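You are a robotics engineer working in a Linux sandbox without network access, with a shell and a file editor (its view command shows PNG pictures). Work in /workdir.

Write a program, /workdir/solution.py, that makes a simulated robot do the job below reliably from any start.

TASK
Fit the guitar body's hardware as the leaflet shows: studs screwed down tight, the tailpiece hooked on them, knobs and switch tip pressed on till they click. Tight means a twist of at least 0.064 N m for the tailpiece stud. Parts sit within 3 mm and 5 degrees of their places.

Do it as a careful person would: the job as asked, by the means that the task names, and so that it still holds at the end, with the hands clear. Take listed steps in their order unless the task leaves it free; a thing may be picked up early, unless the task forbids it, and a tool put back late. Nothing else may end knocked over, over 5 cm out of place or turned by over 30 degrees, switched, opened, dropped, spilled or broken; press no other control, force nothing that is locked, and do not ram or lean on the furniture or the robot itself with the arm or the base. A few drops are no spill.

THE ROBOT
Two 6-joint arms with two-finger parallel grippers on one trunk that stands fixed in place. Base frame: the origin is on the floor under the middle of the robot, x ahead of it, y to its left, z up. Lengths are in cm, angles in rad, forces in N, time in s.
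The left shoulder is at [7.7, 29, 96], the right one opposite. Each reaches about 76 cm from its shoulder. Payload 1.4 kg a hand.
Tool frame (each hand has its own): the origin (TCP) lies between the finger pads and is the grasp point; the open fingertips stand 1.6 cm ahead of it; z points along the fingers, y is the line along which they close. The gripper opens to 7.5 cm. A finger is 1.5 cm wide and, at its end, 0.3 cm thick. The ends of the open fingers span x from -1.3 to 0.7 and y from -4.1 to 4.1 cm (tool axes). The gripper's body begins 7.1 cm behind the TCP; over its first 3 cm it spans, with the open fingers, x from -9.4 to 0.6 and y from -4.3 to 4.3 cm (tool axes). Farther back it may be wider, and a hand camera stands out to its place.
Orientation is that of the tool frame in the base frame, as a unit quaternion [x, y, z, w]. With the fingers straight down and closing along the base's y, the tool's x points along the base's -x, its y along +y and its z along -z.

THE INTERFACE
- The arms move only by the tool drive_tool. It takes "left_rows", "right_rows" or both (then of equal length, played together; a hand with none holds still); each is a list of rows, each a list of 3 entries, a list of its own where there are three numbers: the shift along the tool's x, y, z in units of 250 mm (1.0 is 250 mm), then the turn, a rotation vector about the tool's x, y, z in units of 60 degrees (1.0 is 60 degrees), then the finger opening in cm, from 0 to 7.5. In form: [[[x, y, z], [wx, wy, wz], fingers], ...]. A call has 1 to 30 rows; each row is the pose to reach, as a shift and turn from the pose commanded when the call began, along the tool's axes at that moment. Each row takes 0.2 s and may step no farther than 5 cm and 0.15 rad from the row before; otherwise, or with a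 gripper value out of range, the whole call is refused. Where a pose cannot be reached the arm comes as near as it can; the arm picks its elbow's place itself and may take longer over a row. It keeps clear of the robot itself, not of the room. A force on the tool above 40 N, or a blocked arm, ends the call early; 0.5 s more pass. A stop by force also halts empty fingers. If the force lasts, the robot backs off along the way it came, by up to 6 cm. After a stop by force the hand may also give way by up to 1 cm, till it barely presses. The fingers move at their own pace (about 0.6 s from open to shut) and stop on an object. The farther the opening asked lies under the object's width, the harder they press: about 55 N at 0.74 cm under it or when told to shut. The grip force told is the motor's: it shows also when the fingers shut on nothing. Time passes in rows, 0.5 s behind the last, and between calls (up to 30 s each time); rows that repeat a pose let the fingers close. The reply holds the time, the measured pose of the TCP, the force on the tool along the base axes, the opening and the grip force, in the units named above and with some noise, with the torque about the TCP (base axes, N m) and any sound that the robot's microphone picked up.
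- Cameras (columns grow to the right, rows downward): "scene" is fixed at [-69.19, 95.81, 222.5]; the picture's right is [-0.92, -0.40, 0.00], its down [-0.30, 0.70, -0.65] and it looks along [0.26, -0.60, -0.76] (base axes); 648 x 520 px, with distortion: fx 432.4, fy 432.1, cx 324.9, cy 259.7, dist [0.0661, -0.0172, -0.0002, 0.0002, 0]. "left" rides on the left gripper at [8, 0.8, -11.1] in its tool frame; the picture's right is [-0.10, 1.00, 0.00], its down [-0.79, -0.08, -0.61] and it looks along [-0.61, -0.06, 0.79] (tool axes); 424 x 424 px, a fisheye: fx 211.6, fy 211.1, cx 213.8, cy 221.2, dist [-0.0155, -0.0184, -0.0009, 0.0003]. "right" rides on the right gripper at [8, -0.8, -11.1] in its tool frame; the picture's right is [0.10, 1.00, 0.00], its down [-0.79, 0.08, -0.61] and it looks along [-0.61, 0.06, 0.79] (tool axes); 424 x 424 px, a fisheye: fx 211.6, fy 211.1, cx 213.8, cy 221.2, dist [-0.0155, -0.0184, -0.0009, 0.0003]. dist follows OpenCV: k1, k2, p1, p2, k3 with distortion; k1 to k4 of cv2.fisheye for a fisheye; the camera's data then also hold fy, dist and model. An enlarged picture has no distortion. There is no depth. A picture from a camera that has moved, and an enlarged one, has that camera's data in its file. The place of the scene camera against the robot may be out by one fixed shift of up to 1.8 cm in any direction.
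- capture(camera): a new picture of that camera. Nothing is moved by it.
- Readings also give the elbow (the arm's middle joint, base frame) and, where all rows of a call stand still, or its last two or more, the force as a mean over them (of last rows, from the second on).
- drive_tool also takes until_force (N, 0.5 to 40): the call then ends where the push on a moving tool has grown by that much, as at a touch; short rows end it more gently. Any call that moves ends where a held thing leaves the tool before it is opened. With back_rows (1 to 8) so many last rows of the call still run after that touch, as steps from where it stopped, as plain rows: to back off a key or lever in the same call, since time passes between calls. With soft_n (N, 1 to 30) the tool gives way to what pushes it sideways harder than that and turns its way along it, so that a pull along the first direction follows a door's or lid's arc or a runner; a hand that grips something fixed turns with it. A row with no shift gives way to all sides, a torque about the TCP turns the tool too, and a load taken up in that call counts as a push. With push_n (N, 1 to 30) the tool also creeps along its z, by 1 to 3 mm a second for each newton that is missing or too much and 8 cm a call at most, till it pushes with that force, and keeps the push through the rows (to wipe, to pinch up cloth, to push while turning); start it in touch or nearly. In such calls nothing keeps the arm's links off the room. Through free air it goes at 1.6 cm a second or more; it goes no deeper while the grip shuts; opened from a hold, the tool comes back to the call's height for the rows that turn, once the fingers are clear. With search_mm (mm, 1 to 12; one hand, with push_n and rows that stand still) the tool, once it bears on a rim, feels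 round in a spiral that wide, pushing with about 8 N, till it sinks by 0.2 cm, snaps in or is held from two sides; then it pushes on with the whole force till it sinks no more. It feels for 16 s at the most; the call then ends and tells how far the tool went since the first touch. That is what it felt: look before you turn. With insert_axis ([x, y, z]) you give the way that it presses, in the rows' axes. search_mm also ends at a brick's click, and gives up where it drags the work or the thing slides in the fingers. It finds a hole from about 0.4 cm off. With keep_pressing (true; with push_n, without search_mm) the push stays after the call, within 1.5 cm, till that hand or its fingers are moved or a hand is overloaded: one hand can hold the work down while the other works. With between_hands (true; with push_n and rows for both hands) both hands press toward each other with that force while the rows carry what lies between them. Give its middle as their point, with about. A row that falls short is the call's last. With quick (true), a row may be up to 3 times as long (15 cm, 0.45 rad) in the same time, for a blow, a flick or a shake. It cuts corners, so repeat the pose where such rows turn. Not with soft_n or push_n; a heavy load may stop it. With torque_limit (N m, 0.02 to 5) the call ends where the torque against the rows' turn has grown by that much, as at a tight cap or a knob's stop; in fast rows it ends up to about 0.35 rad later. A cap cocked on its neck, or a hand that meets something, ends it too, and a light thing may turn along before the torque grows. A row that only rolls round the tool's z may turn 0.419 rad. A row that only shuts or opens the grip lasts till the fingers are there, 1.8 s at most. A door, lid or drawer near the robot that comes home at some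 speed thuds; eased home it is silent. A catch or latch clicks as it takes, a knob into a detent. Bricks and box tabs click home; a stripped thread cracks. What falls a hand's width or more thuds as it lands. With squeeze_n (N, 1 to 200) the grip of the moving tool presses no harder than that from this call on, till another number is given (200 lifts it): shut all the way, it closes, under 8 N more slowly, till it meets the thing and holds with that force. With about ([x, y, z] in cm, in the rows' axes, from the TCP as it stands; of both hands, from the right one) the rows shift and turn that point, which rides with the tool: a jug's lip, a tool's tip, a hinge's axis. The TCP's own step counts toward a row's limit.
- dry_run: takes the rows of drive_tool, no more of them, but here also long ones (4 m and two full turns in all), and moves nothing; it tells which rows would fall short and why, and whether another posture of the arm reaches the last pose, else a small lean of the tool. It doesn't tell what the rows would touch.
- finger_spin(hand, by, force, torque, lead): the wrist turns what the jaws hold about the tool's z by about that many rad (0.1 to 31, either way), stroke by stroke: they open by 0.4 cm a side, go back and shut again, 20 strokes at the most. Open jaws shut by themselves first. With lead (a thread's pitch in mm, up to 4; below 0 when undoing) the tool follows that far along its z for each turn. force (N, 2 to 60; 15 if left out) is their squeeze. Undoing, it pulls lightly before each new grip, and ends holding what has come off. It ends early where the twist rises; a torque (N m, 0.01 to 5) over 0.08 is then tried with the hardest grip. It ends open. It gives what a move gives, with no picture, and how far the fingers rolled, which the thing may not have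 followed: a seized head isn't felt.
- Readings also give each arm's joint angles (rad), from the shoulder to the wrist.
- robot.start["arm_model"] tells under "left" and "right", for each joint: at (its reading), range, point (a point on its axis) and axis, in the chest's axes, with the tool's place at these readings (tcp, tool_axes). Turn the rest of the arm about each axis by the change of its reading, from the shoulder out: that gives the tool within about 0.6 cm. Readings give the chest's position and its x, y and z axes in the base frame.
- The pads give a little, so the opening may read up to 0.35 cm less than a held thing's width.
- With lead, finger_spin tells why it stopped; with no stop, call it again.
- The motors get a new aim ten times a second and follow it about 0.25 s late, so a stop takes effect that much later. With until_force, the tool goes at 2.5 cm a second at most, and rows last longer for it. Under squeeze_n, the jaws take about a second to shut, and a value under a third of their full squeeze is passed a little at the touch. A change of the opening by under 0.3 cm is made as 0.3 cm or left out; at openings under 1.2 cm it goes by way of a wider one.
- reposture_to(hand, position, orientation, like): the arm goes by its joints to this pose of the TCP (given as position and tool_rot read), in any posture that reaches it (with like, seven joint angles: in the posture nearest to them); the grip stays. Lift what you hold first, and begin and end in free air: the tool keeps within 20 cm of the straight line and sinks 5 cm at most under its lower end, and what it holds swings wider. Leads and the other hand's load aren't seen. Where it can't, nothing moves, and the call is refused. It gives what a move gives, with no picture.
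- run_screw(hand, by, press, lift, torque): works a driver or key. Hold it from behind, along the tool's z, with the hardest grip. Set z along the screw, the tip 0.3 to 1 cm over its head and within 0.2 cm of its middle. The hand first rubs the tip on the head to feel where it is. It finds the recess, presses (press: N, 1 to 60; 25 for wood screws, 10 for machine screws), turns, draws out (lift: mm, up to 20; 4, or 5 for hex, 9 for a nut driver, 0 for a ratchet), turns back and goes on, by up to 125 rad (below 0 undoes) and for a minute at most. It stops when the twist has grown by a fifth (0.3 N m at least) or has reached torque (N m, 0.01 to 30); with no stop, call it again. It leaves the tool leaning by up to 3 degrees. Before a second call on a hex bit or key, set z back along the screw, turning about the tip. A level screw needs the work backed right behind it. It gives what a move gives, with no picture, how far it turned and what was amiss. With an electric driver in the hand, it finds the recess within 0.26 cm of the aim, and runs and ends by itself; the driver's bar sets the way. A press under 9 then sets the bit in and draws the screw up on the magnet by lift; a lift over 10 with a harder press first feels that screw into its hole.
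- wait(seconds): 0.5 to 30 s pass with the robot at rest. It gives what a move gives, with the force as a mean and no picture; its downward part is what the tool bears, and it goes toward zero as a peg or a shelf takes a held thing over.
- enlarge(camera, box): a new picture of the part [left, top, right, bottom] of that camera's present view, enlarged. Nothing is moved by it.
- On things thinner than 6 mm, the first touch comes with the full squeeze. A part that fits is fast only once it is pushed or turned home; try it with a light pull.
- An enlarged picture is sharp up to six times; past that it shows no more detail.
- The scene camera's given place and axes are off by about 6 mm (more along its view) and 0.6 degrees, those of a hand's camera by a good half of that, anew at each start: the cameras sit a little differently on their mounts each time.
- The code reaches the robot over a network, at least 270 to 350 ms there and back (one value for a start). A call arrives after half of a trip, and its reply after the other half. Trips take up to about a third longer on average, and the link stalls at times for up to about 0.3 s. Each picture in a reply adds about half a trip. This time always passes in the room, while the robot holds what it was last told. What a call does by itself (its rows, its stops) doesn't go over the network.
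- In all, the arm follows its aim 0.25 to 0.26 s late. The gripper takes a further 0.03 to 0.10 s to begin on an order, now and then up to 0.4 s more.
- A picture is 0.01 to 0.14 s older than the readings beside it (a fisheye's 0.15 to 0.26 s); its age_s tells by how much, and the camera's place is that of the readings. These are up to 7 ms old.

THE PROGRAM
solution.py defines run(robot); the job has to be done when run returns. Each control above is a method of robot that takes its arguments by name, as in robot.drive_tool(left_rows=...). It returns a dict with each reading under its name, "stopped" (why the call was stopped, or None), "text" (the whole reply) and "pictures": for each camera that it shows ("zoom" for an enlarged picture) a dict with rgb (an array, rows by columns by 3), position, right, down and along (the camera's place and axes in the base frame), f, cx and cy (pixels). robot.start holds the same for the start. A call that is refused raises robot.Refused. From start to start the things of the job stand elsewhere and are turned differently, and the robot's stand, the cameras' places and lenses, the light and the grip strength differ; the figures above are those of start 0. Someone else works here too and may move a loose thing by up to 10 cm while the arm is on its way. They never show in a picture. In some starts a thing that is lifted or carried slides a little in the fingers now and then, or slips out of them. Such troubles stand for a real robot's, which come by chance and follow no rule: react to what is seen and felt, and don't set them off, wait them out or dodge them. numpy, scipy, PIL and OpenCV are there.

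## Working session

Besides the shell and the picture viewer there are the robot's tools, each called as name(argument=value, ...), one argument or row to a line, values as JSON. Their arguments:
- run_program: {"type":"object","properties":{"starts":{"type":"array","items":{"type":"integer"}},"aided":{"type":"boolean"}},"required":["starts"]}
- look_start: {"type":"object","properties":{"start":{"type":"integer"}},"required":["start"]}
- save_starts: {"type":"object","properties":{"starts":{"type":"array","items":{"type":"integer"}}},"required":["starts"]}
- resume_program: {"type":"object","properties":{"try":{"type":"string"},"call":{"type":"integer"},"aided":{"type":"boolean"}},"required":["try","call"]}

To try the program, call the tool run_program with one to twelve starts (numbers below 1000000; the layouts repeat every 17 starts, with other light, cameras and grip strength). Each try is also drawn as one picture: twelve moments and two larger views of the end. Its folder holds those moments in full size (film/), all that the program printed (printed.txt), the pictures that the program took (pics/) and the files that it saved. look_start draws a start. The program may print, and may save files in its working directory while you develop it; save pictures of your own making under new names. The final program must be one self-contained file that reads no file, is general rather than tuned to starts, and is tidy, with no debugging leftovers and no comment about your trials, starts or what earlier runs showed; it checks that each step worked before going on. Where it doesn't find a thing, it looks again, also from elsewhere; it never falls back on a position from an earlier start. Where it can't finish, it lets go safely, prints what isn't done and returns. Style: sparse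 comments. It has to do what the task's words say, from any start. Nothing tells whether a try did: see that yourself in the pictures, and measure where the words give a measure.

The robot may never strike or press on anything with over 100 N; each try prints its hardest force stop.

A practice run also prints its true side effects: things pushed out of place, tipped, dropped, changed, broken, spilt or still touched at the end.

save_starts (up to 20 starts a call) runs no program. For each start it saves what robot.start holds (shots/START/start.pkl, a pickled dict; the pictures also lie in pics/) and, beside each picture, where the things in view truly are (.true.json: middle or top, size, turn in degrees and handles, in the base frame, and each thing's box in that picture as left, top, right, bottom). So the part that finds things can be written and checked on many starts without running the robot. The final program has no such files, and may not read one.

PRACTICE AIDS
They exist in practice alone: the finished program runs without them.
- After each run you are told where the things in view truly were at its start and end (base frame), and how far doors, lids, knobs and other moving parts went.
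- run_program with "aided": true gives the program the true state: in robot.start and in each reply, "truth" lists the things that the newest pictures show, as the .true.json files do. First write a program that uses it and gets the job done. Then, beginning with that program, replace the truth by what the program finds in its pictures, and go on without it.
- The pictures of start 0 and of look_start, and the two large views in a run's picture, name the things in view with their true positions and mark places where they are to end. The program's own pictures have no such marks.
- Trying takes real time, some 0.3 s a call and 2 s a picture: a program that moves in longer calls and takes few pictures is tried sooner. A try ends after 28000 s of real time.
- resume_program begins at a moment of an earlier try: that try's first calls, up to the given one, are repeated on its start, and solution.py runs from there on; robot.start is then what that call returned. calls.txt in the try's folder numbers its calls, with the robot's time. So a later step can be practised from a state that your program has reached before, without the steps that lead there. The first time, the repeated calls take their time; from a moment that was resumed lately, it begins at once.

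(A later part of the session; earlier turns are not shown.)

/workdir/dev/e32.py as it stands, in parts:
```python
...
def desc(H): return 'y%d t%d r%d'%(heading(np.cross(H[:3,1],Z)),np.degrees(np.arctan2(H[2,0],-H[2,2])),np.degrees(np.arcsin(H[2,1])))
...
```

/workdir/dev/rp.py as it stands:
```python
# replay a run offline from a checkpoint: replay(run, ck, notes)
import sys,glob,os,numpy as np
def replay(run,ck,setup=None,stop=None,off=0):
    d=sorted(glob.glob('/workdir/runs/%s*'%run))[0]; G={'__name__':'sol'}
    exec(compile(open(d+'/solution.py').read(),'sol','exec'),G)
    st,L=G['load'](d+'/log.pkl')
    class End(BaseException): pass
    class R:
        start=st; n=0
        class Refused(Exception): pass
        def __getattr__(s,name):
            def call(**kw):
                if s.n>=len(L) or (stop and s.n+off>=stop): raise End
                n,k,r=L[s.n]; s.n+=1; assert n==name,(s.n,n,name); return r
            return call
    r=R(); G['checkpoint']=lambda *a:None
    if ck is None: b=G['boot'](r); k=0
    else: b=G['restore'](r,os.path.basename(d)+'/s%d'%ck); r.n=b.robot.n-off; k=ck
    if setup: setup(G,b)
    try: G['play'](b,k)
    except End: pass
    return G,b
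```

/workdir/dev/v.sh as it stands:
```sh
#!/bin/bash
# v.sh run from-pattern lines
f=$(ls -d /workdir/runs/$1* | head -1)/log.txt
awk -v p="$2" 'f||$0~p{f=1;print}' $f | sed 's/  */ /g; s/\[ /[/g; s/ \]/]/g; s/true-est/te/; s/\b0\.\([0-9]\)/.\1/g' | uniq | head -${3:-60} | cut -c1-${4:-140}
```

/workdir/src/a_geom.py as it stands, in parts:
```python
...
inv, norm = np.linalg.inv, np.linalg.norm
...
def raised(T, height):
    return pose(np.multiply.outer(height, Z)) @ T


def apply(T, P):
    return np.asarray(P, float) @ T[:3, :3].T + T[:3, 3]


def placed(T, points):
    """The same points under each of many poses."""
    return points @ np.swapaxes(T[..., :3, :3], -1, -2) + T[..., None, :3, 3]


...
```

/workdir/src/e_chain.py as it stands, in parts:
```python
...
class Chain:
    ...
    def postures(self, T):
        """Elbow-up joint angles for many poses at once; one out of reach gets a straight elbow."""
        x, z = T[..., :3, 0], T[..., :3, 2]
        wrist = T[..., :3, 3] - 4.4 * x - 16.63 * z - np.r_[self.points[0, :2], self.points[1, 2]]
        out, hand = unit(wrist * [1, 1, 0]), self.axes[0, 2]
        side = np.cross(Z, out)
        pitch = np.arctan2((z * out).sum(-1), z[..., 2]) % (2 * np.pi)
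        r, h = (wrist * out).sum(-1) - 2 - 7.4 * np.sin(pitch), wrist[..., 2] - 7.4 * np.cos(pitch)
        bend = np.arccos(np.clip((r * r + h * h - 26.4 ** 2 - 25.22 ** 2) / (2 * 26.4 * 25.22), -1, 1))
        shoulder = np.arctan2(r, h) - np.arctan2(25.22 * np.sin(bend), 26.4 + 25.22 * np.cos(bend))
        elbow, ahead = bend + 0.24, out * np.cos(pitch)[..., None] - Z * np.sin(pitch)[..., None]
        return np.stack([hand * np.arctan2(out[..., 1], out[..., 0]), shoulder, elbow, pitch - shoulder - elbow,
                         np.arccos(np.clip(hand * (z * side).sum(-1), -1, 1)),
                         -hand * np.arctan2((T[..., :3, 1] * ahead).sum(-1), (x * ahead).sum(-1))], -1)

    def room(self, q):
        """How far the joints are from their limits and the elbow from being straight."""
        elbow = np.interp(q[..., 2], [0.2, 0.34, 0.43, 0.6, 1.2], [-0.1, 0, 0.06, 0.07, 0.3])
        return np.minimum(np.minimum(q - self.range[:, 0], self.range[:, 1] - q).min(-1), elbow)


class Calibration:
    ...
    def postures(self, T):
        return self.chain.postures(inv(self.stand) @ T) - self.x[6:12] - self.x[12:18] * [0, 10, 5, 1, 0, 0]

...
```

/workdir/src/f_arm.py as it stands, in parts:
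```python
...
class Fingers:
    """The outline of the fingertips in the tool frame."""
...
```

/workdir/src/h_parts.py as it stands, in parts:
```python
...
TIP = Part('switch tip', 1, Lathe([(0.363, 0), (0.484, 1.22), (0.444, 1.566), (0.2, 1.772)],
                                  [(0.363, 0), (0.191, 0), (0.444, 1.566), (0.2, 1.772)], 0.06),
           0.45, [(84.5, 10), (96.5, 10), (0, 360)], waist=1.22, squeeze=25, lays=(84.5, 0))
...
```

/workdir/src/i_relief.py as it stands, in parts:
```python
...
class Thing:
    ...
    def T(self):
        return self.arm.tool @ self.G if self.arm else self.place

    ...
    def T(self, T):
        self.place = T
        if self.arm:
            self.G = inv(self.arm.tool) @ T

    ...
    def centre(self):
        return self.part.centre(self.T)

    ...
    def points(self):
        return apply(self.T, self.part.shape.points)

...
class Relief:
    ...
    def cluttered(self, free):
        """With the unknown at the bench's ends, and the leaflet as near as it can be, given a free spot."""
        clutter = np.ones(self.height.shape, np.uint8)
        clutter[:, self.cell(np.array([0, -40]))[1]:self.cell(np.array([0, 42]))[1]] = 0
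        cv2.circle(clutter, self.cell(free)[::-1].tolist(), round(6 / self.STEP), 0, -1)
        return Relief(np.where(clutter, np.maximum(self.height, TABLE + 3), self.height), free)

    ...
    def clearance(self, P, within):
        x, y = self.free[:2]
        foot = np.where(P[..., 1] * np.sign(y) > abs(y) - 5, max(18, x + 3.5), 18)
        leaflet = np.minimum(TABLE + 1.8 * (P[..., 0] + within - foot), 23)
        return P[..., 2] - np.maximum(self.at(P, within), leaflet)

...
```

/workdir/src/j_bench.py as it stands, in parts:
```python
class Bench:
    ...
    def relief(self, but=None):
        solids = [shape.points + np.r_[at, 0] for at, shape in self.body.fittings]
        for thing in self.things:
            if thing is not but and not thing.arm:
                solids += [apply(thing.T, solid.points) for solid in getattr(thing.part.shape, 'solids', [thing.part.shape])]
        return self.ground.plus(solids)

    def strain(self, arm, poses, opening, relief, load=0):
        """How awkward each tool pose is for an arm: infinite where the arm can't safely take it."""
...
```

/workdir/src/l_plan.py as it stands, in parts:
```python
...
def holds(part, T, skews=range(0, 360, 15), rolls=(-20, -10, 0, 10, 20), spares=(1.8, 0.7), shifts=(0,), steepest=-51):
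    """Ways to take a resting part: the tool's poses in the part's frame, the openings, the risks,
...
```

```bash
cd /workdir/dev; ./v.sh 051 "survey" 70 160 | grep -v "feed\|down"; cat > t62.py <<'EOF'
from rp import *
G,b=replay('051',2,lambda G,b:G.update(play=(lambda f:lambda b,k:f(b,9))(G['play'])),stop=int(sys.argv[1]))
globals().update({k:v for k,v in G.items() if k not in('G','b','sys')})
th=b.seats[9].thing; print([(t.part.name,np.round(t.centre,1).tolist(),round(float(t.score),2)) for t in b.things if not t.fitted and t.centre[1]<0])
arm=b.right; print('shoulder',apply(arm.cal.stand,arm.chain.points[1]), np.round(arm.cal.x[:18],3))
K,o,risk,sound=holds(TIP,th.T,rolls=(-8,0,8),shifts=(-1.05,-0.8,-0.55,-0.3,0),steepest=-57)
H=th.T@K; q=arm.cal.postures(H); room=arm.chain.room(q); room2=arm.chain.room(arm.cal.postures(raised(H,2.5)))+.02
rel=b.relief(th).cluttered(th.centre); c=b.strain(arm,H,o,rel)
print(len(H),(room>.06).sum(),(np.minimum(room,room2)>.06).sum(),(c<np.inf).sum())
P=Fingers(0).points(); back=norm(P-1.7*Z,axis=1)
for i in np.argsort(-room)[:120:6]:
    cl=rel.clearance(placed(H[i],P),.7)/back; k=np.where(back<5.5,9,cl).argmin()
    print(desc(H[i]),'%.2f %.2f'%(room[i],room2[i]),np.round(q[i],2),'%.1f'%c[i],'%.3f'%cl[k],P[k],np.round(placed(H[i],P)[k],1))
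EOF
python3 t62.py 314 2>&1 | tail -23 | cut -c1-320
```

```text
survey [('parts board', .77), ('stud', .58), ('tailpiece', .66), ('bridge', .78), ('stud', .83), ('knob board', .9), ('pickup', .5), ('knob', .46), ('knob', .7)
checkpoint s0 call 98 t 211.2
== seat 0 pickup real 190
 locate pickup .00 [0. 0. 1.12] ax h0 t0.0 te [16. -28.55 -4.42] y90 t0 #103
 locate pickup .00 [0. 0. 1.12] ax h0 t0.0 te [16. -28.55 -4.42] y90 t0 #106
Trying again: the pickup is gone
 sight r .79 n=72 [.08 -.22 .1 -.2 .11 -.05]
 locate pickup .56 [16.16 -28.34 -3.35] ax h179 t0.7 te [-.16 -.21 .05] y90 t0 #109
 pick r 2.1 y0 t-42 r0 o5.4 s
 hover .55 shown 1.00 [.19 -.24 .03 -.3 .52 .1]
 regard .51 w3.43 [.1 -.02 -.24 -.09 .15 .28] te [-.27 .01 .01] y90 t2 #123
 #124 stopped in row 8 (right hand): the held thing left the tool; the commanded pose is now the measured one
Trying again: the right arm was held up (stopped in row 8 (right hand): the held thing left the tool; the commanded pose is now the measured one)
 lead pickup .68 [15. -36.1 -3.3]
 lead pickup .75 [14.1 -26.4 -3.5]
 locate pickup .72 [14.02 -26.35 -3.42] ax h1 t1.0 te [-.22 -.2 .12] y92 t0 #144
 pick r 1.4 y1 t-36 r0 o5.4 s
 hover .70 shown 1.00 [.16 -.06 .02 .02 .3 .53]
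 regard .68 w3.43 [.03 -.02 -.09 .51 .16 .22] te [-.42 -.13 .12] y93 t2 #158
 regard .57 w3.43 [-0. .02 -.01 .18 -.11 .33] te [-.18 -.06 .09] y91 t2 #161
 regard .70 w3.43 [-0. -.04 .01 -.07 .02 -.51] te [-.18 .07 .08] y91 t1 #166
 regard .59 w3.43 [-.01 .04 -.02 -.38 -1.35 .31] te [-.13 -.05 .1] y90 t0 #193
 inspect .89 [.02 .01 .01 -.06 -.42 -.03] te [-.01 -.04 -.03] y90 t0 #197 t379
checkpoint s1 call 197 t 379.2
== seat 1 pickup real 302
 locate pickup .65 [15.21 -35.76 -3.42] ax h1 t1.0 te [-.31 -.39 .12] y-88 t0 #200
 pick r 2.7 y1 t-39 r0 o5.4 s
 hover .66 shown 1.00 [-.05 -.2 .12 -.64 .35 .35]
 regard .49 w3.43 [-0. -.02 -.16 .31 .88 .91] te [-.26 -.1 -.01] y-88 t1 #213
 regard .61 w3.43 [-.01 -.01 .03 .06 -2.41 -.14] te [.01 -.09 -.05] y-9 t2 #217
 lay [-6.88 10.4 1.23] ax h78 t1.3 y79 t-35 r-1
 locate pickup .62 [-6.62 10.26 1.08] ax h78 t7.6 te [-.08 -.01 .12] y-11 t0 #228
 pick l 2.9 y-101 t-8 r0 o5.8 s
 hover .53 shown .88 [-.02 .02 .09 -1.41 2.95 .08]
 regard .71 w3.48 [-.1 .11 .06 -3.02 -.5 .12] te [.03 .01 -.03] y-11 t2 #241
 regard .75 w3.48 [-.01 -.02 0. .13 -.22 .31] te [-.07 -.11 .04] y89 t1 #244
 lay [-3.45 14.01 1.17] ax h-179 t0.4 y0 t-11 r-3
 locate pickup .71 [-3.49 14.02 1.1] ax h-179 t0.6 te [-.01 -.07 .1] y90 t0 #253
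 pick l .4 y0 t-21 r0 o5.4 s
 hover .76 shown 1.00 [.03 -0. .05 -.65 -.66 .11]
 regard .71 w3.46 [.03 .02 .06 -1.12 .26 .04] te [-.02 -.1 0.] y90 t0 #268
 regard .70 w3.46 [0. -0. 0. .1 .03 -.02] te [-.01 -0. -.01] y90 t1 #271
 regard .79 w3.46 [.02 0. -.01 -.05 .08 .01] te [-.01 0. .05] y90 t1 #278
 sight l .71 n=272 [.15 .22 .02 .03 .04 .14]
 regard .85 w3.46 [-.03 .01 -.01 -.03 -.55 -.07] te [-0. -.1 .05] y90 t0 #302
 inspect .92 [.01 .04 .01 -.13 -.5 .05] te [0. -.1 -.03] y90 t0 #306 t568
checkpoint s2 call 306 t 568.4
== seat 9 switch tip real 416
 locate switch tip .56 [24.73 -35.53 -3.99] ax h-29 t86.3 te [-.13 -.02 -.01] y43 t85 #310
Trying again: no hold of the switch tip will do
 sight r .00 n=0 [0. 0. 0. 0. 0. 0.]
 locate switch tip .59 [24.79 -35.55 -3.99] ax h-30 t85.3 te [-.19 -0. -.01] y43 t85 #313
Trying again: no hold of the switch tip will do
 sight r .00 n=0 [0. 0. 0. 0. 0. 0.]
[('knob board', [-10.1, -27.7, -3.9], 0.9), ('knob', [-17.7, -28.4, -3.2], 0.46), ('knob', [2.6, -26.9, -3.6], 0.7), ('knob', [-11.1, -37.4, -3.6], 0.71), ('switch tip', [24.8, -35.5, -4.0], 0.71)]
shoulder [-44.299 -34.569  17.516] [-2.902 -9.507 -0.094 -0.004 -0.016  0.043  0.043 -0.019 -0.003 -0.101 -0.025 -0.006  0.     0.002  0.003  0.004 -0.006 -0.   ]
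12390 118 118 14
y-15 t-57 r7 0.17 0.19 [-0.01  1.36  0.85  0.04  1.73  0.26] inf -0.031 [  9.8  -2.5 -11.8] [  7.7 -33.5  -4.9]
y0 t-57 r-8 0.14 0.16 [-0.01  1.4   0.78  0.07  1.67 -0.11] inf -0.031 [  9.8   2.5 -11.8] [  8.2 -33.2  -4.9]
y0 t-56 r7 0.13 0.16 [-0.07  1.41  0.75  0.09  1.46  0.09] inf -0.031 [  9.8  -2.5 -11.8] [  8.2 -38.1  -4.9]
y-15 t-57 r0 0.12 0.15 [0.02 1.41 0.73 0.13 1.83 0.17] inf -0.011 [  9.8   0.  -11.8] [  8.6 -31.3  -4.6]
y-15 t-54 r7 0.12 0.14 [-0.02  1.4   0.73  0.17  1.71  0.27] inf 0.019 [  9.8  -2.5 -11.8] [  7.7 -33.7  -4.1]
y-15 t-57 r0 0.11 0.13 [0.02 1.43 0.7  0.15 1.83 0.17] inf -0.011 [  9.8   0.  -11.8] [  8.8 -31.3  -4.6]
y0 t-57 r0 0.10 0.13 [-0.04  1.44  0.68  0.13  1.56 -0.01] inf -0.015 [  9.8   0.  -11.8] [  8.8 -35.7  -4.6]
y-15 t-57 r-8 0.10 0.12 [0.05 1.44 0.67 0.17 1.93 0.07] inf -0.031 [  9.8   2.5 -11.8] [  9.  -28.8  -4.9]
y-15 t-54 r7 0.09 0.11 [-0.02  1.44  0.64  0.22  1.71  0.26] inf 0.019 [  9.8  -2.5 -11.8] [  8.1 -33.8  -4.1]
y-15 t-57 r-8 0.08 0.11 [0.05 1.47 0.62 0.2  1.93 0.07] inf -0.031 [  9.8   2.5 -11.8] [  9.2 -28.9  -4.9]
y-30 t-57 r7 0.07 0.10 [0.04 1.47 0.6  0.23 1.99 0.45] inf -0.031 [  9.8  -2.5 -11.8] [  9.3 -29.4  -4.9]
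y14 t-57 r0 0.07 0.10 [-0.1   1.48  0.6   0.21  1.3  -0.19] inf -0.191 [  9.8   0.  -11.8] [  9.  -40.   -4.6]
y14 t-54 r-8 0.07 0.09 [-0.06  1.48  0.57  0.26  1.42 -0.29] inf -0.140 [  9.8   0.  -11.8] [  9.  -39.9  -3.7]
y0 t-54 r0 0.07 0.09 [-0.04  1.48  0.56  0.26  1.56 -0.01] 5.7 0.040 [  9.8  -2.5 -11.8] [  8.5 -38.2  -3.7]
y0 t-53 r7 0.07 0.09 [-0.07  1.49  0.53  0.28  1.45  0.08] inf 0.019 [  9.8  -2.5 -11.8] [  8.5 -38.2  -4.1]
y29 t-57 r-8 0.07 0.09 [-0.12  1.51  0.52  0.28  1.14 -0.48] inf -0.211 [  9.8   2.5 -11.8] [  9.2 -41.7  -5. ]
y-15 t-54 r0 0.06 0.09 [0.02 1.5  0.51 0.31 1.82 0.18] 7.0 0.040 [  9.8  -2.5 -11.8] [  8.2 -33.7  -3.7]
y-30 t-57 r7 0.06 0.09 [0.04 1.53 0.49 0.28 1.99 0.45] inf -0.043 [-0.025  4.5   -7.1  ] [ 20.9 -29.    1.6]
y-30 t-54 r7 0.06 0.08 [0.04 1.52 0.46 0.37 1.96 0.46] inf 0.019 [  9.8  -2.5 -11.8] [  9.  -29.3  -4.1]
y0 t-53 r7 0.06 0.08 [-0.07  1.54  0.44  0.32  1.45  0.08] inf 0.015 [  9.8  -2.5 -11.8] [  8.8 -38.2  -4.1]
```

```bash
cd /workdir; wc -l src/*; cat src/l_plan*
```

```text
  107 src/a_geom.py
  128 src/b_shape.py
   61 src/c_body.py
  163 src/d_shot.py
  159 src/e_chain.py
  207 src/f_arm.py
   24 src/g_sight.py
  119 src/h_parts.py
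  113 src/i_relief.py
  182 src/j_bench.py
  190 src/k_find.py
  130 src/l_plan.py
  281 src/m_work.py
  136 src/n_job.py
 2000 total
# ---------------------------------------------------------------- choosing holds

CLICKS = {KNOB: 31, TIP: 25}    # the hardest push (N) to snap a part on


def hand(point, R, depth):
    """Tool poses that have the pads on a point and the fingertips depth cm under it."""
    up = R[..., 2, 0]
    offset = R[..., 0] * np.interp(up, [-0.42, 0.42], [0.65, -0.75])[..., None] + 1.7 * R[..., 2]
    offset[..., 2] = 1.7 * R[..., 2, 2] + np.minimum(0.65 * up, -0.75 * up) + depth
    return pose(point - offset, R)


def holds(part, T, skews=range(0, 360, 15), rolls=(-20, -10, 0, 10, 20), spares=(1.8, 0.7), shifts=(0,), steepest=-51):
    """Ways to take a resting part: the tool's poses in the part's frame, the openings, the risks,
    and which holds are sound enough to fit the part with."""
    lying = part.round and abs(T[2, 2]) < 0.97
    skew, tilt, roll, spare, shift = combinations(skews, range(steepest, 46, 3), rolls, spares, shifts)
    off = abs((skew + 90) % 180 - 90) * (lying or not part.round)
    ends = lying & (off > 50)
    point = np.where(ends[:, None], part.centre(T), apply(T, part.waist * Z))
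    yaw, depth = heading(T[:3, 2 if lying else 0]) + skew, np.minimum(0.55, point[:, 2] - part.floor(T) - 0.12)
    point = point + shift[:, None] * level(yaw)
    K = inv(T) @ hand(point, facing(yaw, tilt, roll), np.where(shift, 0.3, depth))
    P = placed(inv(K), part.shape.all_edges(50 * Z)[::2, 0])
    opening = 2 * np.where(abs(P[..., 0]) < 1.7, abs(P[..., 1]), 0).max(1) + spare
    risk = np.where(ends, 1.5 + (90 - off) / 10, off / 10) + (roll / 11) ** 2 + 0.7 * (spare < 1) + ((tilt + 10) / 55) ** 2
    keep = (opening < 7.5) & (lying | (off < 35)) & ~(ends & (abs(shift) > 0.4))
    keep &= (shift == 0) | part.shape.inside(apply(inv(T), point + 0.1 * np.sign(shift)[:, None] * level(yaw)))
    return K[keep], opening[keep], (risk + 3 * abs(shift))[keep], ((off == 0) & (roll == 0) & (shift == 0))[keep]


def shunning(H, failed):
    """A cost for tool poses that are like some that have failed."""
    return sum(3 * pinch(np.hypot(angle(H[:, :3, 0], U[:3, 0]), 10 * norm(H[:, :3, 3] - U[:3, 3], axis=1)), 0, 45)
               for U in failed)


class Plan:
    """The easiest way to bring a thing to its goal, with rests on the body's top where one hold won't do."""

    def __init__(self, bench, thing, goal):
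        self.bench, self.thing, self.part, self.relief = bench, thing, thing.part, bench.relief(thing)
        self.goals = goal @ (np.eye(4)[None] if self.part is BRIDGE else self.part.spins)
        self.rests = None

    def level(self, K):
        """Spins holds about a round part's axis, so that they come from above when it lies."""
        down = np.cross(K[:, :3, 1], Z)
        down *= np.sign((down * K[:, :3, 2]).sum(1))[:, None]
        down = np.where(norm(down, axis=1)[:, None] > 0.2, down, K[:, :3, 2])
        return pose(R=turn(Z, -heading(down.T))) @ K if self.part.round else K

    def finish(self, arm, K):
        """The cost of each hold at each pose of the goal. The tip's lean shows only if it is held from above."""
        H = self.goals @ K[:, None]
        slant = 1 + H[..., 2, 2]
        cost = self.bench.strain(arm, H, self.part.size[1] + 0.9, self.relief, CLICKS.get(self.part, 0))
        cost += (7 if self.part is KNOB else 4) * slant
        return np.where((self.part is TIP) & (slant > 0.03), np.inf, cost)

    def set_down(self, arm, K):
        """The cost of each hold at each rest, with what follows from there."""
        if self.rests is None:
            self.weigh_rests()
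        H = self.rests @ self.level(K)[:, None]
        drop = np.maximum(0.08 - (H[..., 2, :3] @ Fingers(2).points().T).min(-1) - H[..., 2, 3], 0)
        return self.bench.strain(arm, raised(H, drop), self.part.size[1] + 1.8, self.relief) + self.later[arm] + 3 * drop

    def weigh_rests(self):
        part, bench = self.part, self.bench
        spots = grid([-14, -14], [15, 20], 3.5, 0).reshape(-1, 3)
        spots = spots[(bench.body.flat(spots) > 2.6) & (self.relief.at(spots, 2.4) < 0.05)]
        R = turn(Z, np.arange(0, 360, 20)) @ turn(Y, np.array(part.lays))[:, None, None]
        rests = part.resting(R, spots[:, None])
        P = placed(rests, part.shape.points)
        room = np.where((bench.body.flat(P) > 0.6).all(-1) & (self.relief.at(P, 0.7) < 0.05).all(-1), 0, np.inf)
        room += pinch(bench.body.flat(spots), 2, 4.5)[:, None]
        found = [holds(part, T, (0,) if part.round and abs(T[2, 2]) > 0.97 else (0, 180), (0,), (1.8,)) for T in rests[:, 0, 0]]
        K = self.level(np.concatenate([f[0] for f in found]))
        risk = np.concatenate([np.where(np.arange(len(found)) == k, f[2][:, None], np.inf) for k, f in enumerate(found)])
        there = [bench.strain(arm, rests @ K[:, None, None, None], part.size[1] + 1.8, self.relief) for arm in bench.arms]
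        direct = [self.finish(arm, K).min(1) for arm in bench.arms]
        later = np.full((2,) + room.shape, np.inf)
        for _ in range(3):
            onward = np.minimum(direct, (there + later[:, None]).min((2, 3, 4)))
            value = (there + (onward[..., None] + risk)[..., None, None]).min(1)
            if part.round:
                value = np.where(abs(rests[..., 2, 2]) > 0.97, value.min(-1, keepdims=True), value)
            later = 2.5 + room + np.minimum(value, value[::-1] + 1)
        best = np.argsort(later.min(0), axis=None)[:400]
        self.rests, self.later = rests.reshape(-1, 4, 4)[best], dict(zip(bench.arms, later.reshape(2, -1)[:, best]))

    def options(self, arm, **kinds):
        K, opening, risk, sound = holds(self.part, self.thing.T, **kinds)
        H, relief = self.thing.T @ K, self.bench.relief(self.thing).cluttered(self.thing.centre)
        cost = risk + self.bench.strain(arm, H, opening, relief) + 0.5 * (arm is not self.bench.busy)
        cost += shunning(H, self.thing.shunned)
        order = np.argsort(cost)[:(cost < np.inf).sum()]
        onward, i = np.full(len(K), np.inf), order[sound[order]]
        onward[i] = self.finish(arm, K[i]).min(1)
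        if len(order) and (cost + onward).min() > cost.min() + 3.5:
            i = np.r_[order[:30], i[:400:5]]
            onward[i] = np.minimum(onward[i], self.set_down(arm, K[i]).min(1))
        return [(cost[i] + onward[i], arm, K[i], opening[i], sound[i]) for i in order if onward[i] < np.inf]

    def pick(self):
        """The arm, the hold and the opening to take the thing with, and whether that hold is sound."""
        options = [o for arm in self.bench.arms for o in self.options(arm)]
        if all(o[0] > 9 for o in options):
            shifts = np.array([-3.5, -2.7, -1.8, -1, 0, 1, 1.8, 2.7]) * (0.3 if self.part.round else 0.6)
            options += [o for arm in self.bench.arms for o in self.options(arm, rolls=(-8, 0, 8), shifts=shifts, steepest=-57)]
        if not options:
            self.bench.doubt(self.thing)
            raise Trouble('no hold of the %s will do' % self.part.name)
        note('pick', self, *min(options, key=lambda o: o[0]))
        return min(options, key=lambda o: o[0])[1:]

    def place(self):
        """Where to put the held thing next, and whether that is its goal."""
        thing, K = self.thing, inv(self.thing.G)[None]
        direct = self.finish(thing.arm, K)[0] + (0 if thing.sound else np.inf)
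        if direct.min() > 3.5:
            cost = self.set_down(thing.arm, K)[0]
            if cost.min() < direct.min():
                return self.rests[cost.argmin()] @ self.level(K)[0] @ thing.G, False
        if direct.min() == np.inf:
            thing.shunned.append(thing.taken)
            return thing.taken @ thing.G, False
        return self.goals[direct.argmin()], True
```

```bash
cd /workdir; cat src/j_bench* src/e_chain*; cat dev/t62.py
```

```text
class Bench:
    """Both arms, what they know of the bench, and how they get about over it."""

    def __init__(self, robot):
        self.robot, self.body, self.things = robot, Body(), []
        self.ground = Relief.bare(self.body)
        self.left, self.right = self.arms = [Arm(robot, side, pose([-42, 0, -78.4])) for side in ('left', 'right')]
        self.busy, self.blind = self.left, 0

    def other(self, arm):
        return self.right if arm is self.left else self.left

    def relief(self, but=None):
        solids = [shape.points + np.r_[at, 0] for at, shape in self.body.fittings]
        for thing in self.things:
            if thing is not but and not thing.arm:
                solids += [apply(thing.T, solid.points) for solid in getattr(thing.part.shape, 'solids', [thing.part.shape])]
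        return self.ground.plus(solids)

    def strain(self, arm, poses, opening, relief, load=0):
        """How awkward each tool pose is for an arm: infinite where the arm can't safely take it."""
        H, points = poses.reshape(-1, 4, 4), Fingers(0).points()
        opening, sides = np.broadcast_to(opening, poses.shape[:-2]).ravel(), (Fingers(1).points() - points)[:, 1:2]
        cost, q, down = np.full(len(H), np.inf), np.zeros((len(H), 6)), H[:, 2, 2] < -0.5
        q[down] = arm.cal.postures(H[down])
        room = np.minimum(arm.chain.room(q[down]), arm.chain.room(arm.cal.postures(raised(H[down], 2.5))) + 0.02)
        cost[down] = 2 * pinch(room, 0.06, 0.3) + 6 * pinch(q[down, 2], 0.4, 0.65)
        back = norm(points - 1.7 * Z, axis=1)
        tips = back < 5.5
        for i in np.array_split(np.flatnonzero(cost < np.inf), 1 + len(H) // 4000):
            P, camera = placed(H[i], points) + sides * (opening[i, None] * H[i, :3, 1])[:, None], H[i] @ arm.mount
            cost[i] += 9 * pinch(arm.chain.apart(q[i], Fingers(4).points()[::3]), 1.3, 5)
            if load:
                cost[i] += 5 * pinch(arm.chain.apart(arm.chain.bearing(q[i], load), Fingers(4).points()[::3]), 0, 3)
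            cost[i] += 2 * pinch((relief.clearance(P[:, ~tips], 0.7) / back[~tips]).min(1, initial=1), 0.03, 0.12)
            for within, price in ((0.1, np.inf), (0.2, 1.5), (0.4, 1), (0.7, 0.5)):
                cost[i] += np.where(relief.clearance(P[:, tips], within).min(1, initial=1) < 0.02, price, 0)
            C = unit(placed(inv(camera), self.body.rim[::6]))
            seen = (C[..., 2] > 0.62) & (C[..., 1] < 0.55 * abs(C[..., 0]) - 0.1)
            cost[i] += 1.5 * pinch(seen.mean(1), 0, 0.3)
        return cost.reshape(poses.shape[:-2])

    def travel(self, arm, T, margin=1.5):
        """Moves by the joints, lifted as far as it takes to pass over everything."""
        if arm.adrift:
            arm.anchor()
        goal, points = arm.cal.posture(T), Fingers(arm.width).points()
        if arm.held:
            points = np.vstack([points, apply(arm.held.G, arm.held.part.shape.points)])
        relief = self.relief().cluttered(max(T[:3, 3], arm.tool[:3, 3], key=lambda p: p[0]))
        n = int(max(norm(T[:3, 3] - arm.tool[:3, 3]) / 3, abs(goal - arm.q).max() / 0.1)) + 2
        path = np.linspace(arm.q, goal, n)
        poses = np.array([arm.cal.predict(q, 0)[0] for q in path])
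        lift = np.clip(margin - relief.clearance(placed(poses, points), 1.2).min(1), 0, 10)
        lift = np.maximum(lift, np.maximum(np.r_[lift[1:], 0], np.r_[0, lift[:-1]]))
        lift = np.minimum(np.maximum.accumulate(lift), np.maximum.accumulate(lift[::-1])[::-1])
        up, down = np.arange(0, lift[0] - 0.3, 2.5), np.arange(0, lift[-1] - 0.3, 2.5)[::-1]
        i = np.r_[np.zeros(len(up), int), np.arange(n), np.full(len(down), n - 1)]
        shift = np.outer(np.r_[up, lift, down], Z)
        for _ in range(4):
            way = path[i] + arm.cal.postures(pose(shift) @ poses[i]) - arm.cal.postures(poses[i])
            way = np.clip(way, arm.chain.range[:, 0] + [0.03, 0.03, 0.35, 0.03, 0.03, 0.03], arm.chain.range[:, 1] - 0.03)
            shift[:, 0] += np.maximum(3.3 - arm.chain.apart(way, points), 0)
        arm.follow(np.vstack([way[1:-1], goal]))

    def park(self, arm):
        q = arm.chain.postures(pose([25, 50 if arm is self.left else -50, 98], DOWN))
        if abs(q - arm.q).max() > 0.1:
            self.travel(arm, arm.cal.predict(q, 0)[0], 4)

    def use(self, arm):
        """Clears the way for an arm and, the first time, lets it find its bearings."""
        self.busy = arm
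        self.park(self.other(arm))
        if not arm.cal.sightings:
            self.calibrate(arm)

    def viewpoint(self, arm, point, distance, radius, avoid=()):
        """An easy pose that has the surroundings of a point in clear view, from another side than some eyes."""
        R = facing(*combinations(range(-180, 180, 15), range(-48, 31, 6), (-20, 0, 20)))
        relief, options = self.relief().cluttered(point), []
        around = apply(inv(arm.cal.stand), point + ring(radius, 0, 6)[:, 0])
        for price, back, off, aside in ((0, 1, 10, 0), (1, 1, 0, 25), (1, 1, 0, -25), (1.5, 1.35, 10, 0), (2, 1.35, 0, 25),
                                        (2, 1.35, 0, -25), (3.5, 1.8, 10, 0)):
            if all(cost > price + 3 for cost, _ in options):
                rays = R @ turn(Y, -off) @ turn(X, aside) @ Z
                eyes = point - back * distance * rays
                H = pose(eyes - R @ arm.mount[:3, 3], R)
                cost = price + self.strain(arm, raised(H, -1), arm.width, relief) + 4 * (1 + rays[:, 2])
                cost += 0.5 * abs(R[:, 2, 1]) + 0.1 * norm(arm.cal.postures(H) - arm.q, axis=1)
                cost += sum(4 * relief.hides(point + up * Z + 0 * rays, eyes) for up in (0.1, 0.5))
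                sights = np.linspace(around, apply(inv(arm.cal.stand), eyes)[:, None], 16)[2:]
                cost += 15 * (arm.chain.off_robot(sights).min(0) < 0.8).mean(1)
                cost += sum(4 * pinch(angle(-rays, eye - point), 0, 35) for eye in avoid)
                options.append((cost.min(), H[cost.argmin()]))
        cost, H = min(options, key=lambda o: o[0])
        if cost == np.inf:
            raise Trouble('a spot is out of sight')
        return H

    def view(self, arm, *targets):
        """The whole view and close-ups of (point, span), with their poses put right by the body."""
        shots = [arm.picture()] + [arm.picture(point, span) for point, span in targets]
        self.sight(arm, shots)
        return shots

    def sight(self, arm, shots):
        """Corrects the arm's calibration, and the pictures' poses, by the body's edges in them."""
        tool, doubt = arm.tool, arm.cal.doubt(arm.q, arm.way)
        corners = np.vstack([lever(np.array([x, y, 0]) - tool[:3, 3])[:2] for x in (-9, 9) for y in (-12, 12)])
        reach = 2.5 * np.sqrt(np.diag(corners @ doubt @ corners.T).max())
        masked, T = copy.deepcopy(shots), np.eye(4)
        for shot in masked:
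            for thing in self.things:
                shot.block(thing.points)
        if reach > 0.9:
            T = Fit(Skyline(self.body), T, masked[:1], doubt, np.geomspace(min(reach, 4), 0.4, 5), tool[:3, 3], Shot.teal).T
        fit = Fit(self.body, T, masked, doubt, np.geomspace(np.clip(reach, 0.3, 0.7), 0.08, 4), tool[:3, 3], mean=np.eye(4))
        note('sight', arm, fit, masked)
        if fit.support < 0.35:
            self.blind += len(fit.hits) > 100
            return False
        arm.cal.learn(arm.q, arm.way, inv(fit.T) @ tool, fit.info)
        self.blind = 0
        for shot in shots:
            shot.T = arm.camera
        return True

    def find_body(self, arm):
        side = 1 if arm is self.left else -1
        for x, y in ((37, 9), (31, 4), (43, 18), (26, -2), (30, 20)):
            q = arm.chain.postures(pose([x, y * side, 96], facing(5 - 40 * side, -4)))
            arm.follow(np.linspace(arm.q, q, 2 + int(abs(q - arm.q).max() / 0.08))[1:])
            shot = arm.picture()
            share, T = body_in(shot, self.body)
            if share > 0.3:
                arm.cal.restart(inv(T) @ arm.cal.base)
                if not self.other(arm).cal.sightings:
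                    self.other(arm).cal.restart(arm.cal.base)
                shot.T = arm.camera
                if self.sight(arm, [shot]):
                    return
        raise Trouble('the body is not in sight')

    def find_fingers(self, arm):
        """Finds where the camera truly sits on the hand."""
        tool = arm.tool
        shots = [arm.picture(apply(tool, [0, side * 3.9, 0.3]), 4.2, fingers=False) for side in (-1, 1)]
        fit = Fit(Fingers(arm.width), tool, shots, [0.5, 0.3, 0.6] + [0.005] * 3, np.geomspace(0.7, 0.03, 8),
                  arm.camera[:3, 3], lambda shot: -100 * np.log(shot.rgb[..., 1] + 10))
        note('fingers', arm, fit, shots)
        if fit.support > 0.5:
            arm.mount = inv(fit.T) @ tool @ arm.mount
            arm.cal.sightings = [(q, way, T @ inv(tool) @ fit.T, W) for q, way, T, W in arm.cal.sightings]
            arm.cal.learn(*arm.cal.sightings[-1])
        return fit.support > 0.5

    def calibrate(self, arm):
        if not arm.held:
            arm.jaws(7.5)
        self.find_body(arm)
        side, found = 1 if arm is self.left else -1, bool(arm.held)
        for p, yaw, tilt in (([-4, 2, 9], -40, -12), ([-6, 6 * side, 5], -70, -20), ([-3, 5 * side, 6], 10, -35),
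                             ([-9, 4 * side, 5], -20, 10), ([-8, 8 * side, 6], 30, -25)):
            H = pose(p, facing(yaw * side, tilt))
            if arm.chain.room(arm.cal.postures(H)) > 0.1 and arm.chain.apart(arm.cal.postures(H), Fingers(7.5).points()) > 4:
                self.travel(arm, H, 3)
                self.view(arm)
                found = found or self.find_fingers(arm)

    def reorient(self, arm):
        """Finds the body anew after it has been shifted; what lies beside it has stayed behind."""
        self.travel(arm, raised(arm.tool, 5))
        q, before = arm.q, arm.tool
        for each in self.arms:
            each.cal.restart(each.cal.base)
        self.calibrate(arm)
        for thing in self.things:
            if not thing.arm and thing.centre[2] < -1:
                thing.T = arm.cal.predict(q, 0)[0] @ inv(before) @ thing.T


# ---------------------------------------------------------------- kinematics

JOINTS = [0, 1, 3, 4, 5, 6]
STIFFNESS = np.array([120, 120, 120, 10, 10, 10])    # N m / rad


def lever(r):
    """Carries a shift and turn over to a point that lies r farther on."""
    M = np.eye(6)
    M[:3, 3:] = np.cross(np.eye(3), r).T
    return M


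def frame(columns, p=(0, 0, 0)):
    return pose(p, Rotation.from_matrix(np.array(columns, float).T).as_matrix())


class Chain:
    """An arm as the robot itself reckons it."""

    MASSES = np.array([1.47, 0.98, 0.47, 0.4, 0.7])

    def __init__(self, model, chest):
        self.zero, self.range = np.array(model['at'])[JOINTS], np.array(model['range'])[JOINTS]
        self.points, self.axes = np.array(model['point'])[JOINTS] + chest, unit(model['axis'])[JOINTS]
        self.home = frame(model['tool_axes'], np.array(model['tcp']) + chest)

    def forward(self, q):
        """The tool's pose, its Jacobian and the torques of gravity."""
        R, t, axes, points = np.eye(3), np.zeros(3), np.zeros((6, 3)), np.zeros((6, 3))
        for i in range(6):
            axes[i], points[i] = R @ self.axes[i], R @ self.points[i] + t
            R = R @ rot(self.axes[i] * (q[i] - self.zero[i]))
            t = points[i] - R @ self.points[i]
        T = pose(t, R) @ self.home
        centres = np.vstack([(points[1:-1] + points[2:]) / 2, points[5] + T[:3, :3] @ [1, 0, 3]])
        moments = np.cumsum((self.MASSES[:, None] * centres)[::-1], 0)[::-1]
        moments -= np.cumsum(self.MASSES[::-1])[::-1, None] * points[1:]
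        gravity = np.r_[0, 0.0981 * (axes[1:, 1] * moments[:, 0] - axes[1:, 0] * moments[:, 1])]
        return T, np.vstack([np.cross(axes, T[:3, 3] - points).T, axes.T]), gravity

    def tool(self, q):
        T = np.eye(4)
        for i in range(6):
            R = turn(self.axes[i], np.degrees(q[..., i] - self.zero[i]))
            T = T @ pose(self.points[i] - R @ self.points[i], R)
        return T @ self.home

    def off_robot(self, P):
        """How far points are from the robot's own shelf and the foot of this arm."""
        shelf = norm(np.maximum(abs(P - [0, 0, 82]) - [15.3, 40.6, 2.5], 0), axis=-1)
        foot = np.hypot(norm(P[..., :2] - self.points[0, :2], axis=-1), np.maximum(abs(P[..., 2] - 90) - 8, 0)) - 4
        return np.minimum(shelf, foot)

    def apart(self, q, points):
        return self.off_robot(placed(self.tool(q), points)).min(-1)

    def bearing(self, q, load):
        """About the aim that makes the tool bear down with a load."""
        rise = self.tool(q[..., None, :] + 0.01 * np.eye(6))[..., 2, 3] - self.tool(q)[..., None, 2, 3]
        return q - 1.25 * load * rise / STIFFNESS

    def postures(self, T):
        """Elbow-up joint angles for many poses at once; one out of reach gets a straight elbow."""
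        x, z = T[..., :3, 0], T[..., :3, 2]
        wrist = T[..., :3, 3] - 4.4 * x - 16.63 * z - np.r_[self.points[0, :2], self.points[1, 2]]
        out, hand = unit(wrist * [1, 1, 0]), self.axes[0, 2]
        side = np.cross(Z, out)
        pitch = np.arctan2((z * out).sum(-1), z[..., 2]) % (2 * np.pi)
        r, h = (wrist * out).sum(-1) - 2 - 7.4 * np.sin(pitch), wrist[..., 2] - 7.4 * np.cos(pitch)
        bend = np.arccos(np.clip((r * r + h * h - 26.4 ** 2 - 25.22 ** 2) / (2 * 26.4 * 25.22), -1, 1))
        shoulder = np.arctan2(r, h) - np.arctan2(25.22 * np.sin(bend), 26.4 + 25.22 * np.cos(bend))
        elbow, ahead = bend + 0.24, out * np.cos(pitch)[..., None] - Z * np.sin(pitch)[..., None]
        return np.stack([hand * np.arctan2(out[..., 1], out[..., 0]), shoulder, elbow, pitch - shoulder - elbow,
                         np.arccos(np.clip(hand * (z * side).sum(-1), -1, 1)),
                         -hand * np.arctan2((T[..., :3, 1] * ahead).sum(-1), (x * ahead).sum(-1))], -1)

    def room(self, q):
        """How far the joints are from their limits and the elbow from being straight."""
        elbow = np.interp(q[..., 2], [0.2, 0.34, 0.43, 0.6, 1.2], [-0.1, 0, 0.06, 0.07, 0.3])
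        return np.minimum(np.minimum(q - self.range[:, 0], self.range[:, 1] - q).min(-1), elbow)


class Calibration:
    """Learns from sightings of the body where the tool truly is at given joint readings.

    Unknown are the arm's base, its joints' offsets, their sag and backlash, and the tool's seat.
    """

    MEAN = np.r_[np.zeros(18), -0.002, -0.001, -0.0003, -0.0008, -0.001, -0.0008, np.zeros(6)]
    SPREAD = np.r_[3, 3, 0.8, 0.015, 0.015, 0.04, [0.04] * 6, 1e-6, 0.002, 0.004, 0.015, 0.02, 1e-6,
                   [0.001] * 6, [0.15] * 3, [0.008] * 3]
    NOISE = np.diag(np.r_[[0.05] * 3, [0.002] * 3] ** 2)

    def __init__(self, chain, base):
        self.chain = chain
        self.restart(base)

    def restart(self, base):
        self.base, self.x, self.cov, self.sightings = base, self.MEAN.copy(), np.diag(self.SPREAD ** 2), []
        self.bias, self.bias_at = np.zeros(6), np.zeros(6)

    @property
    def shoulder(self):
        return apply(self.base, self.chain.points[1])

    @property
    def stand(self):
        return moved(self.base, self.x[:6], self.shoulder)

    def model(self, q, way):
        x, gravity, base = self.x, self.chain.forward(q)[2], self.stand
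        T, J, _ = self.chain.forward(q + x[6:12] + x[12:18] * gravity + x[18:24] * way)
        T = base @ T @ pose(x[24:27], rot(x[27:]))
        J = np.kron(np.eye(2), base[:3, :3]) @ J
        return T, J, np.hstack([lever(T[:3, 3] - self.shoulder - x[:3]), J, J * gravity, J * way, np.kron(np.eye(2), T[:3, :3])])

    def predict(self, q, way):
        """The model, with what it missed at the latest sighting if that was near."""
        T, J, _ = self.model(q, way)
        return moved(T, self.bias * np.exp(-(norm(q - self.bias_at) / 0.6) ** 2)), J

    def doubt(self, q, way):
        H = self.model(q, way)[2]
        return H @ self.cov @ H.T + 4 * self.NOISE

    def learn(self, q, way, T, info):
        weight = np.linalg.solve(np.eye(6) + info @ self.NOISE, info)
        self.sightings = [s for s in self.sightings if norm(s[0] - q) > 0.08][-50:] + [(q, way, T, weight)]
        for _ in range(3 if len(self.sightings) < 6 else 1):
            A, b = np.diag(self.SPREAD ** -2), (self.MEAN - self.x) / self.SPREAD ** 2
            for at, moving, seen, W in self.sightings:
                guess, _, H = self.model(at, moving)
                r = gap(guess, seen)
                trust = 1 / (1 + r @ W @ r / 30) if len(self.sightings) > 5 else 1
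                A, b = A + trust * H.T @ W @ H, b + trust * H.T @ W @ r
            self.cov = inv(A)
            self.x = self.x + self.cov @ b
        self.bias, self.bias_at = self.NOISE @ weight @ gap(self.model(q, way)[0], T), q

    def solve(self, T, q, way=0):
        for _ in range(25):
            guess, J = self.predict(q, way)
            step = np.linalg.lstsq(J, gap(guess, T), rcond=None)[0]
            q = q + step / max(1, abs(step).max() / 0.5)
            if abs(step).max() < 2e-5:
                return q
        return None

    def postures(self, T):
        return self.chain.postures(inv(self.stand) @ T) - self.x[6:12] - self.x[12:18] * [0, 10, 5, 1, 0, 0]

    def posture(self, T):
        q = self.solve(T, self.postures(T))
        if q is None or self.chain.room(q) < 0.02:
            raise Trouble('a pose is out of reach')
        return q


from rp import *
G,b=replay('051',2,lambda G,b:G.update(play=(lambda f:lambda b,k:f(b,9))(G['play'])),stop=int(sys.argv[1]))
globals().update({k:v for k,v in G.items() if k not in('G','b','sys')})
th=b.seats[9].thing; print([(t.part.name,np.round(t.centre,1).tolist(),round(float(t.score),2)) for t in b.things if not t.fitted and t.centre[1]<0])
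arm=b.right; print('shoulder',apply(arm.cal.stand,arm.chain.points[1]), np.round(arm.cal.x[:18],3))
K,o,risk,sound=holds(TIP,th.T,rolls=(-8,0,8),shifts=(-1.05,-0.8,-0.55,-0.3,0),steepest=-57)
H=th.T@K; q=arm.cal.postures(H); room=arm.chain.room(q); room2=arm.chain.room(arm.cal.postures(raised(H,2.5)))+.02
rel=b.relief(th).cluttered(th.centre); c=b.strain(arm,H,o,rel)
print(len(H),(room>.06).sum(),(np.minimum(room,room2)>.06).sum(),(c<np.inf).sum())
P=Fingers(0).points(); back=norm(P-1.7*Z,axis=1)
for i in np.argsort(-room)[:120:6]:
    cl=rel.clearance(placed(H[i],P),.7)/back; k=np.where(back<5.5,9,cl).argmin()
    print(desc(H[i]),'%.2f %.2f'%(room[i],room2[i]),np.round(q[i],2),'%.1f'%c[i],'%.3f'%cl[k],P[k],np.round(placed(H[i],P)[k],1))
```

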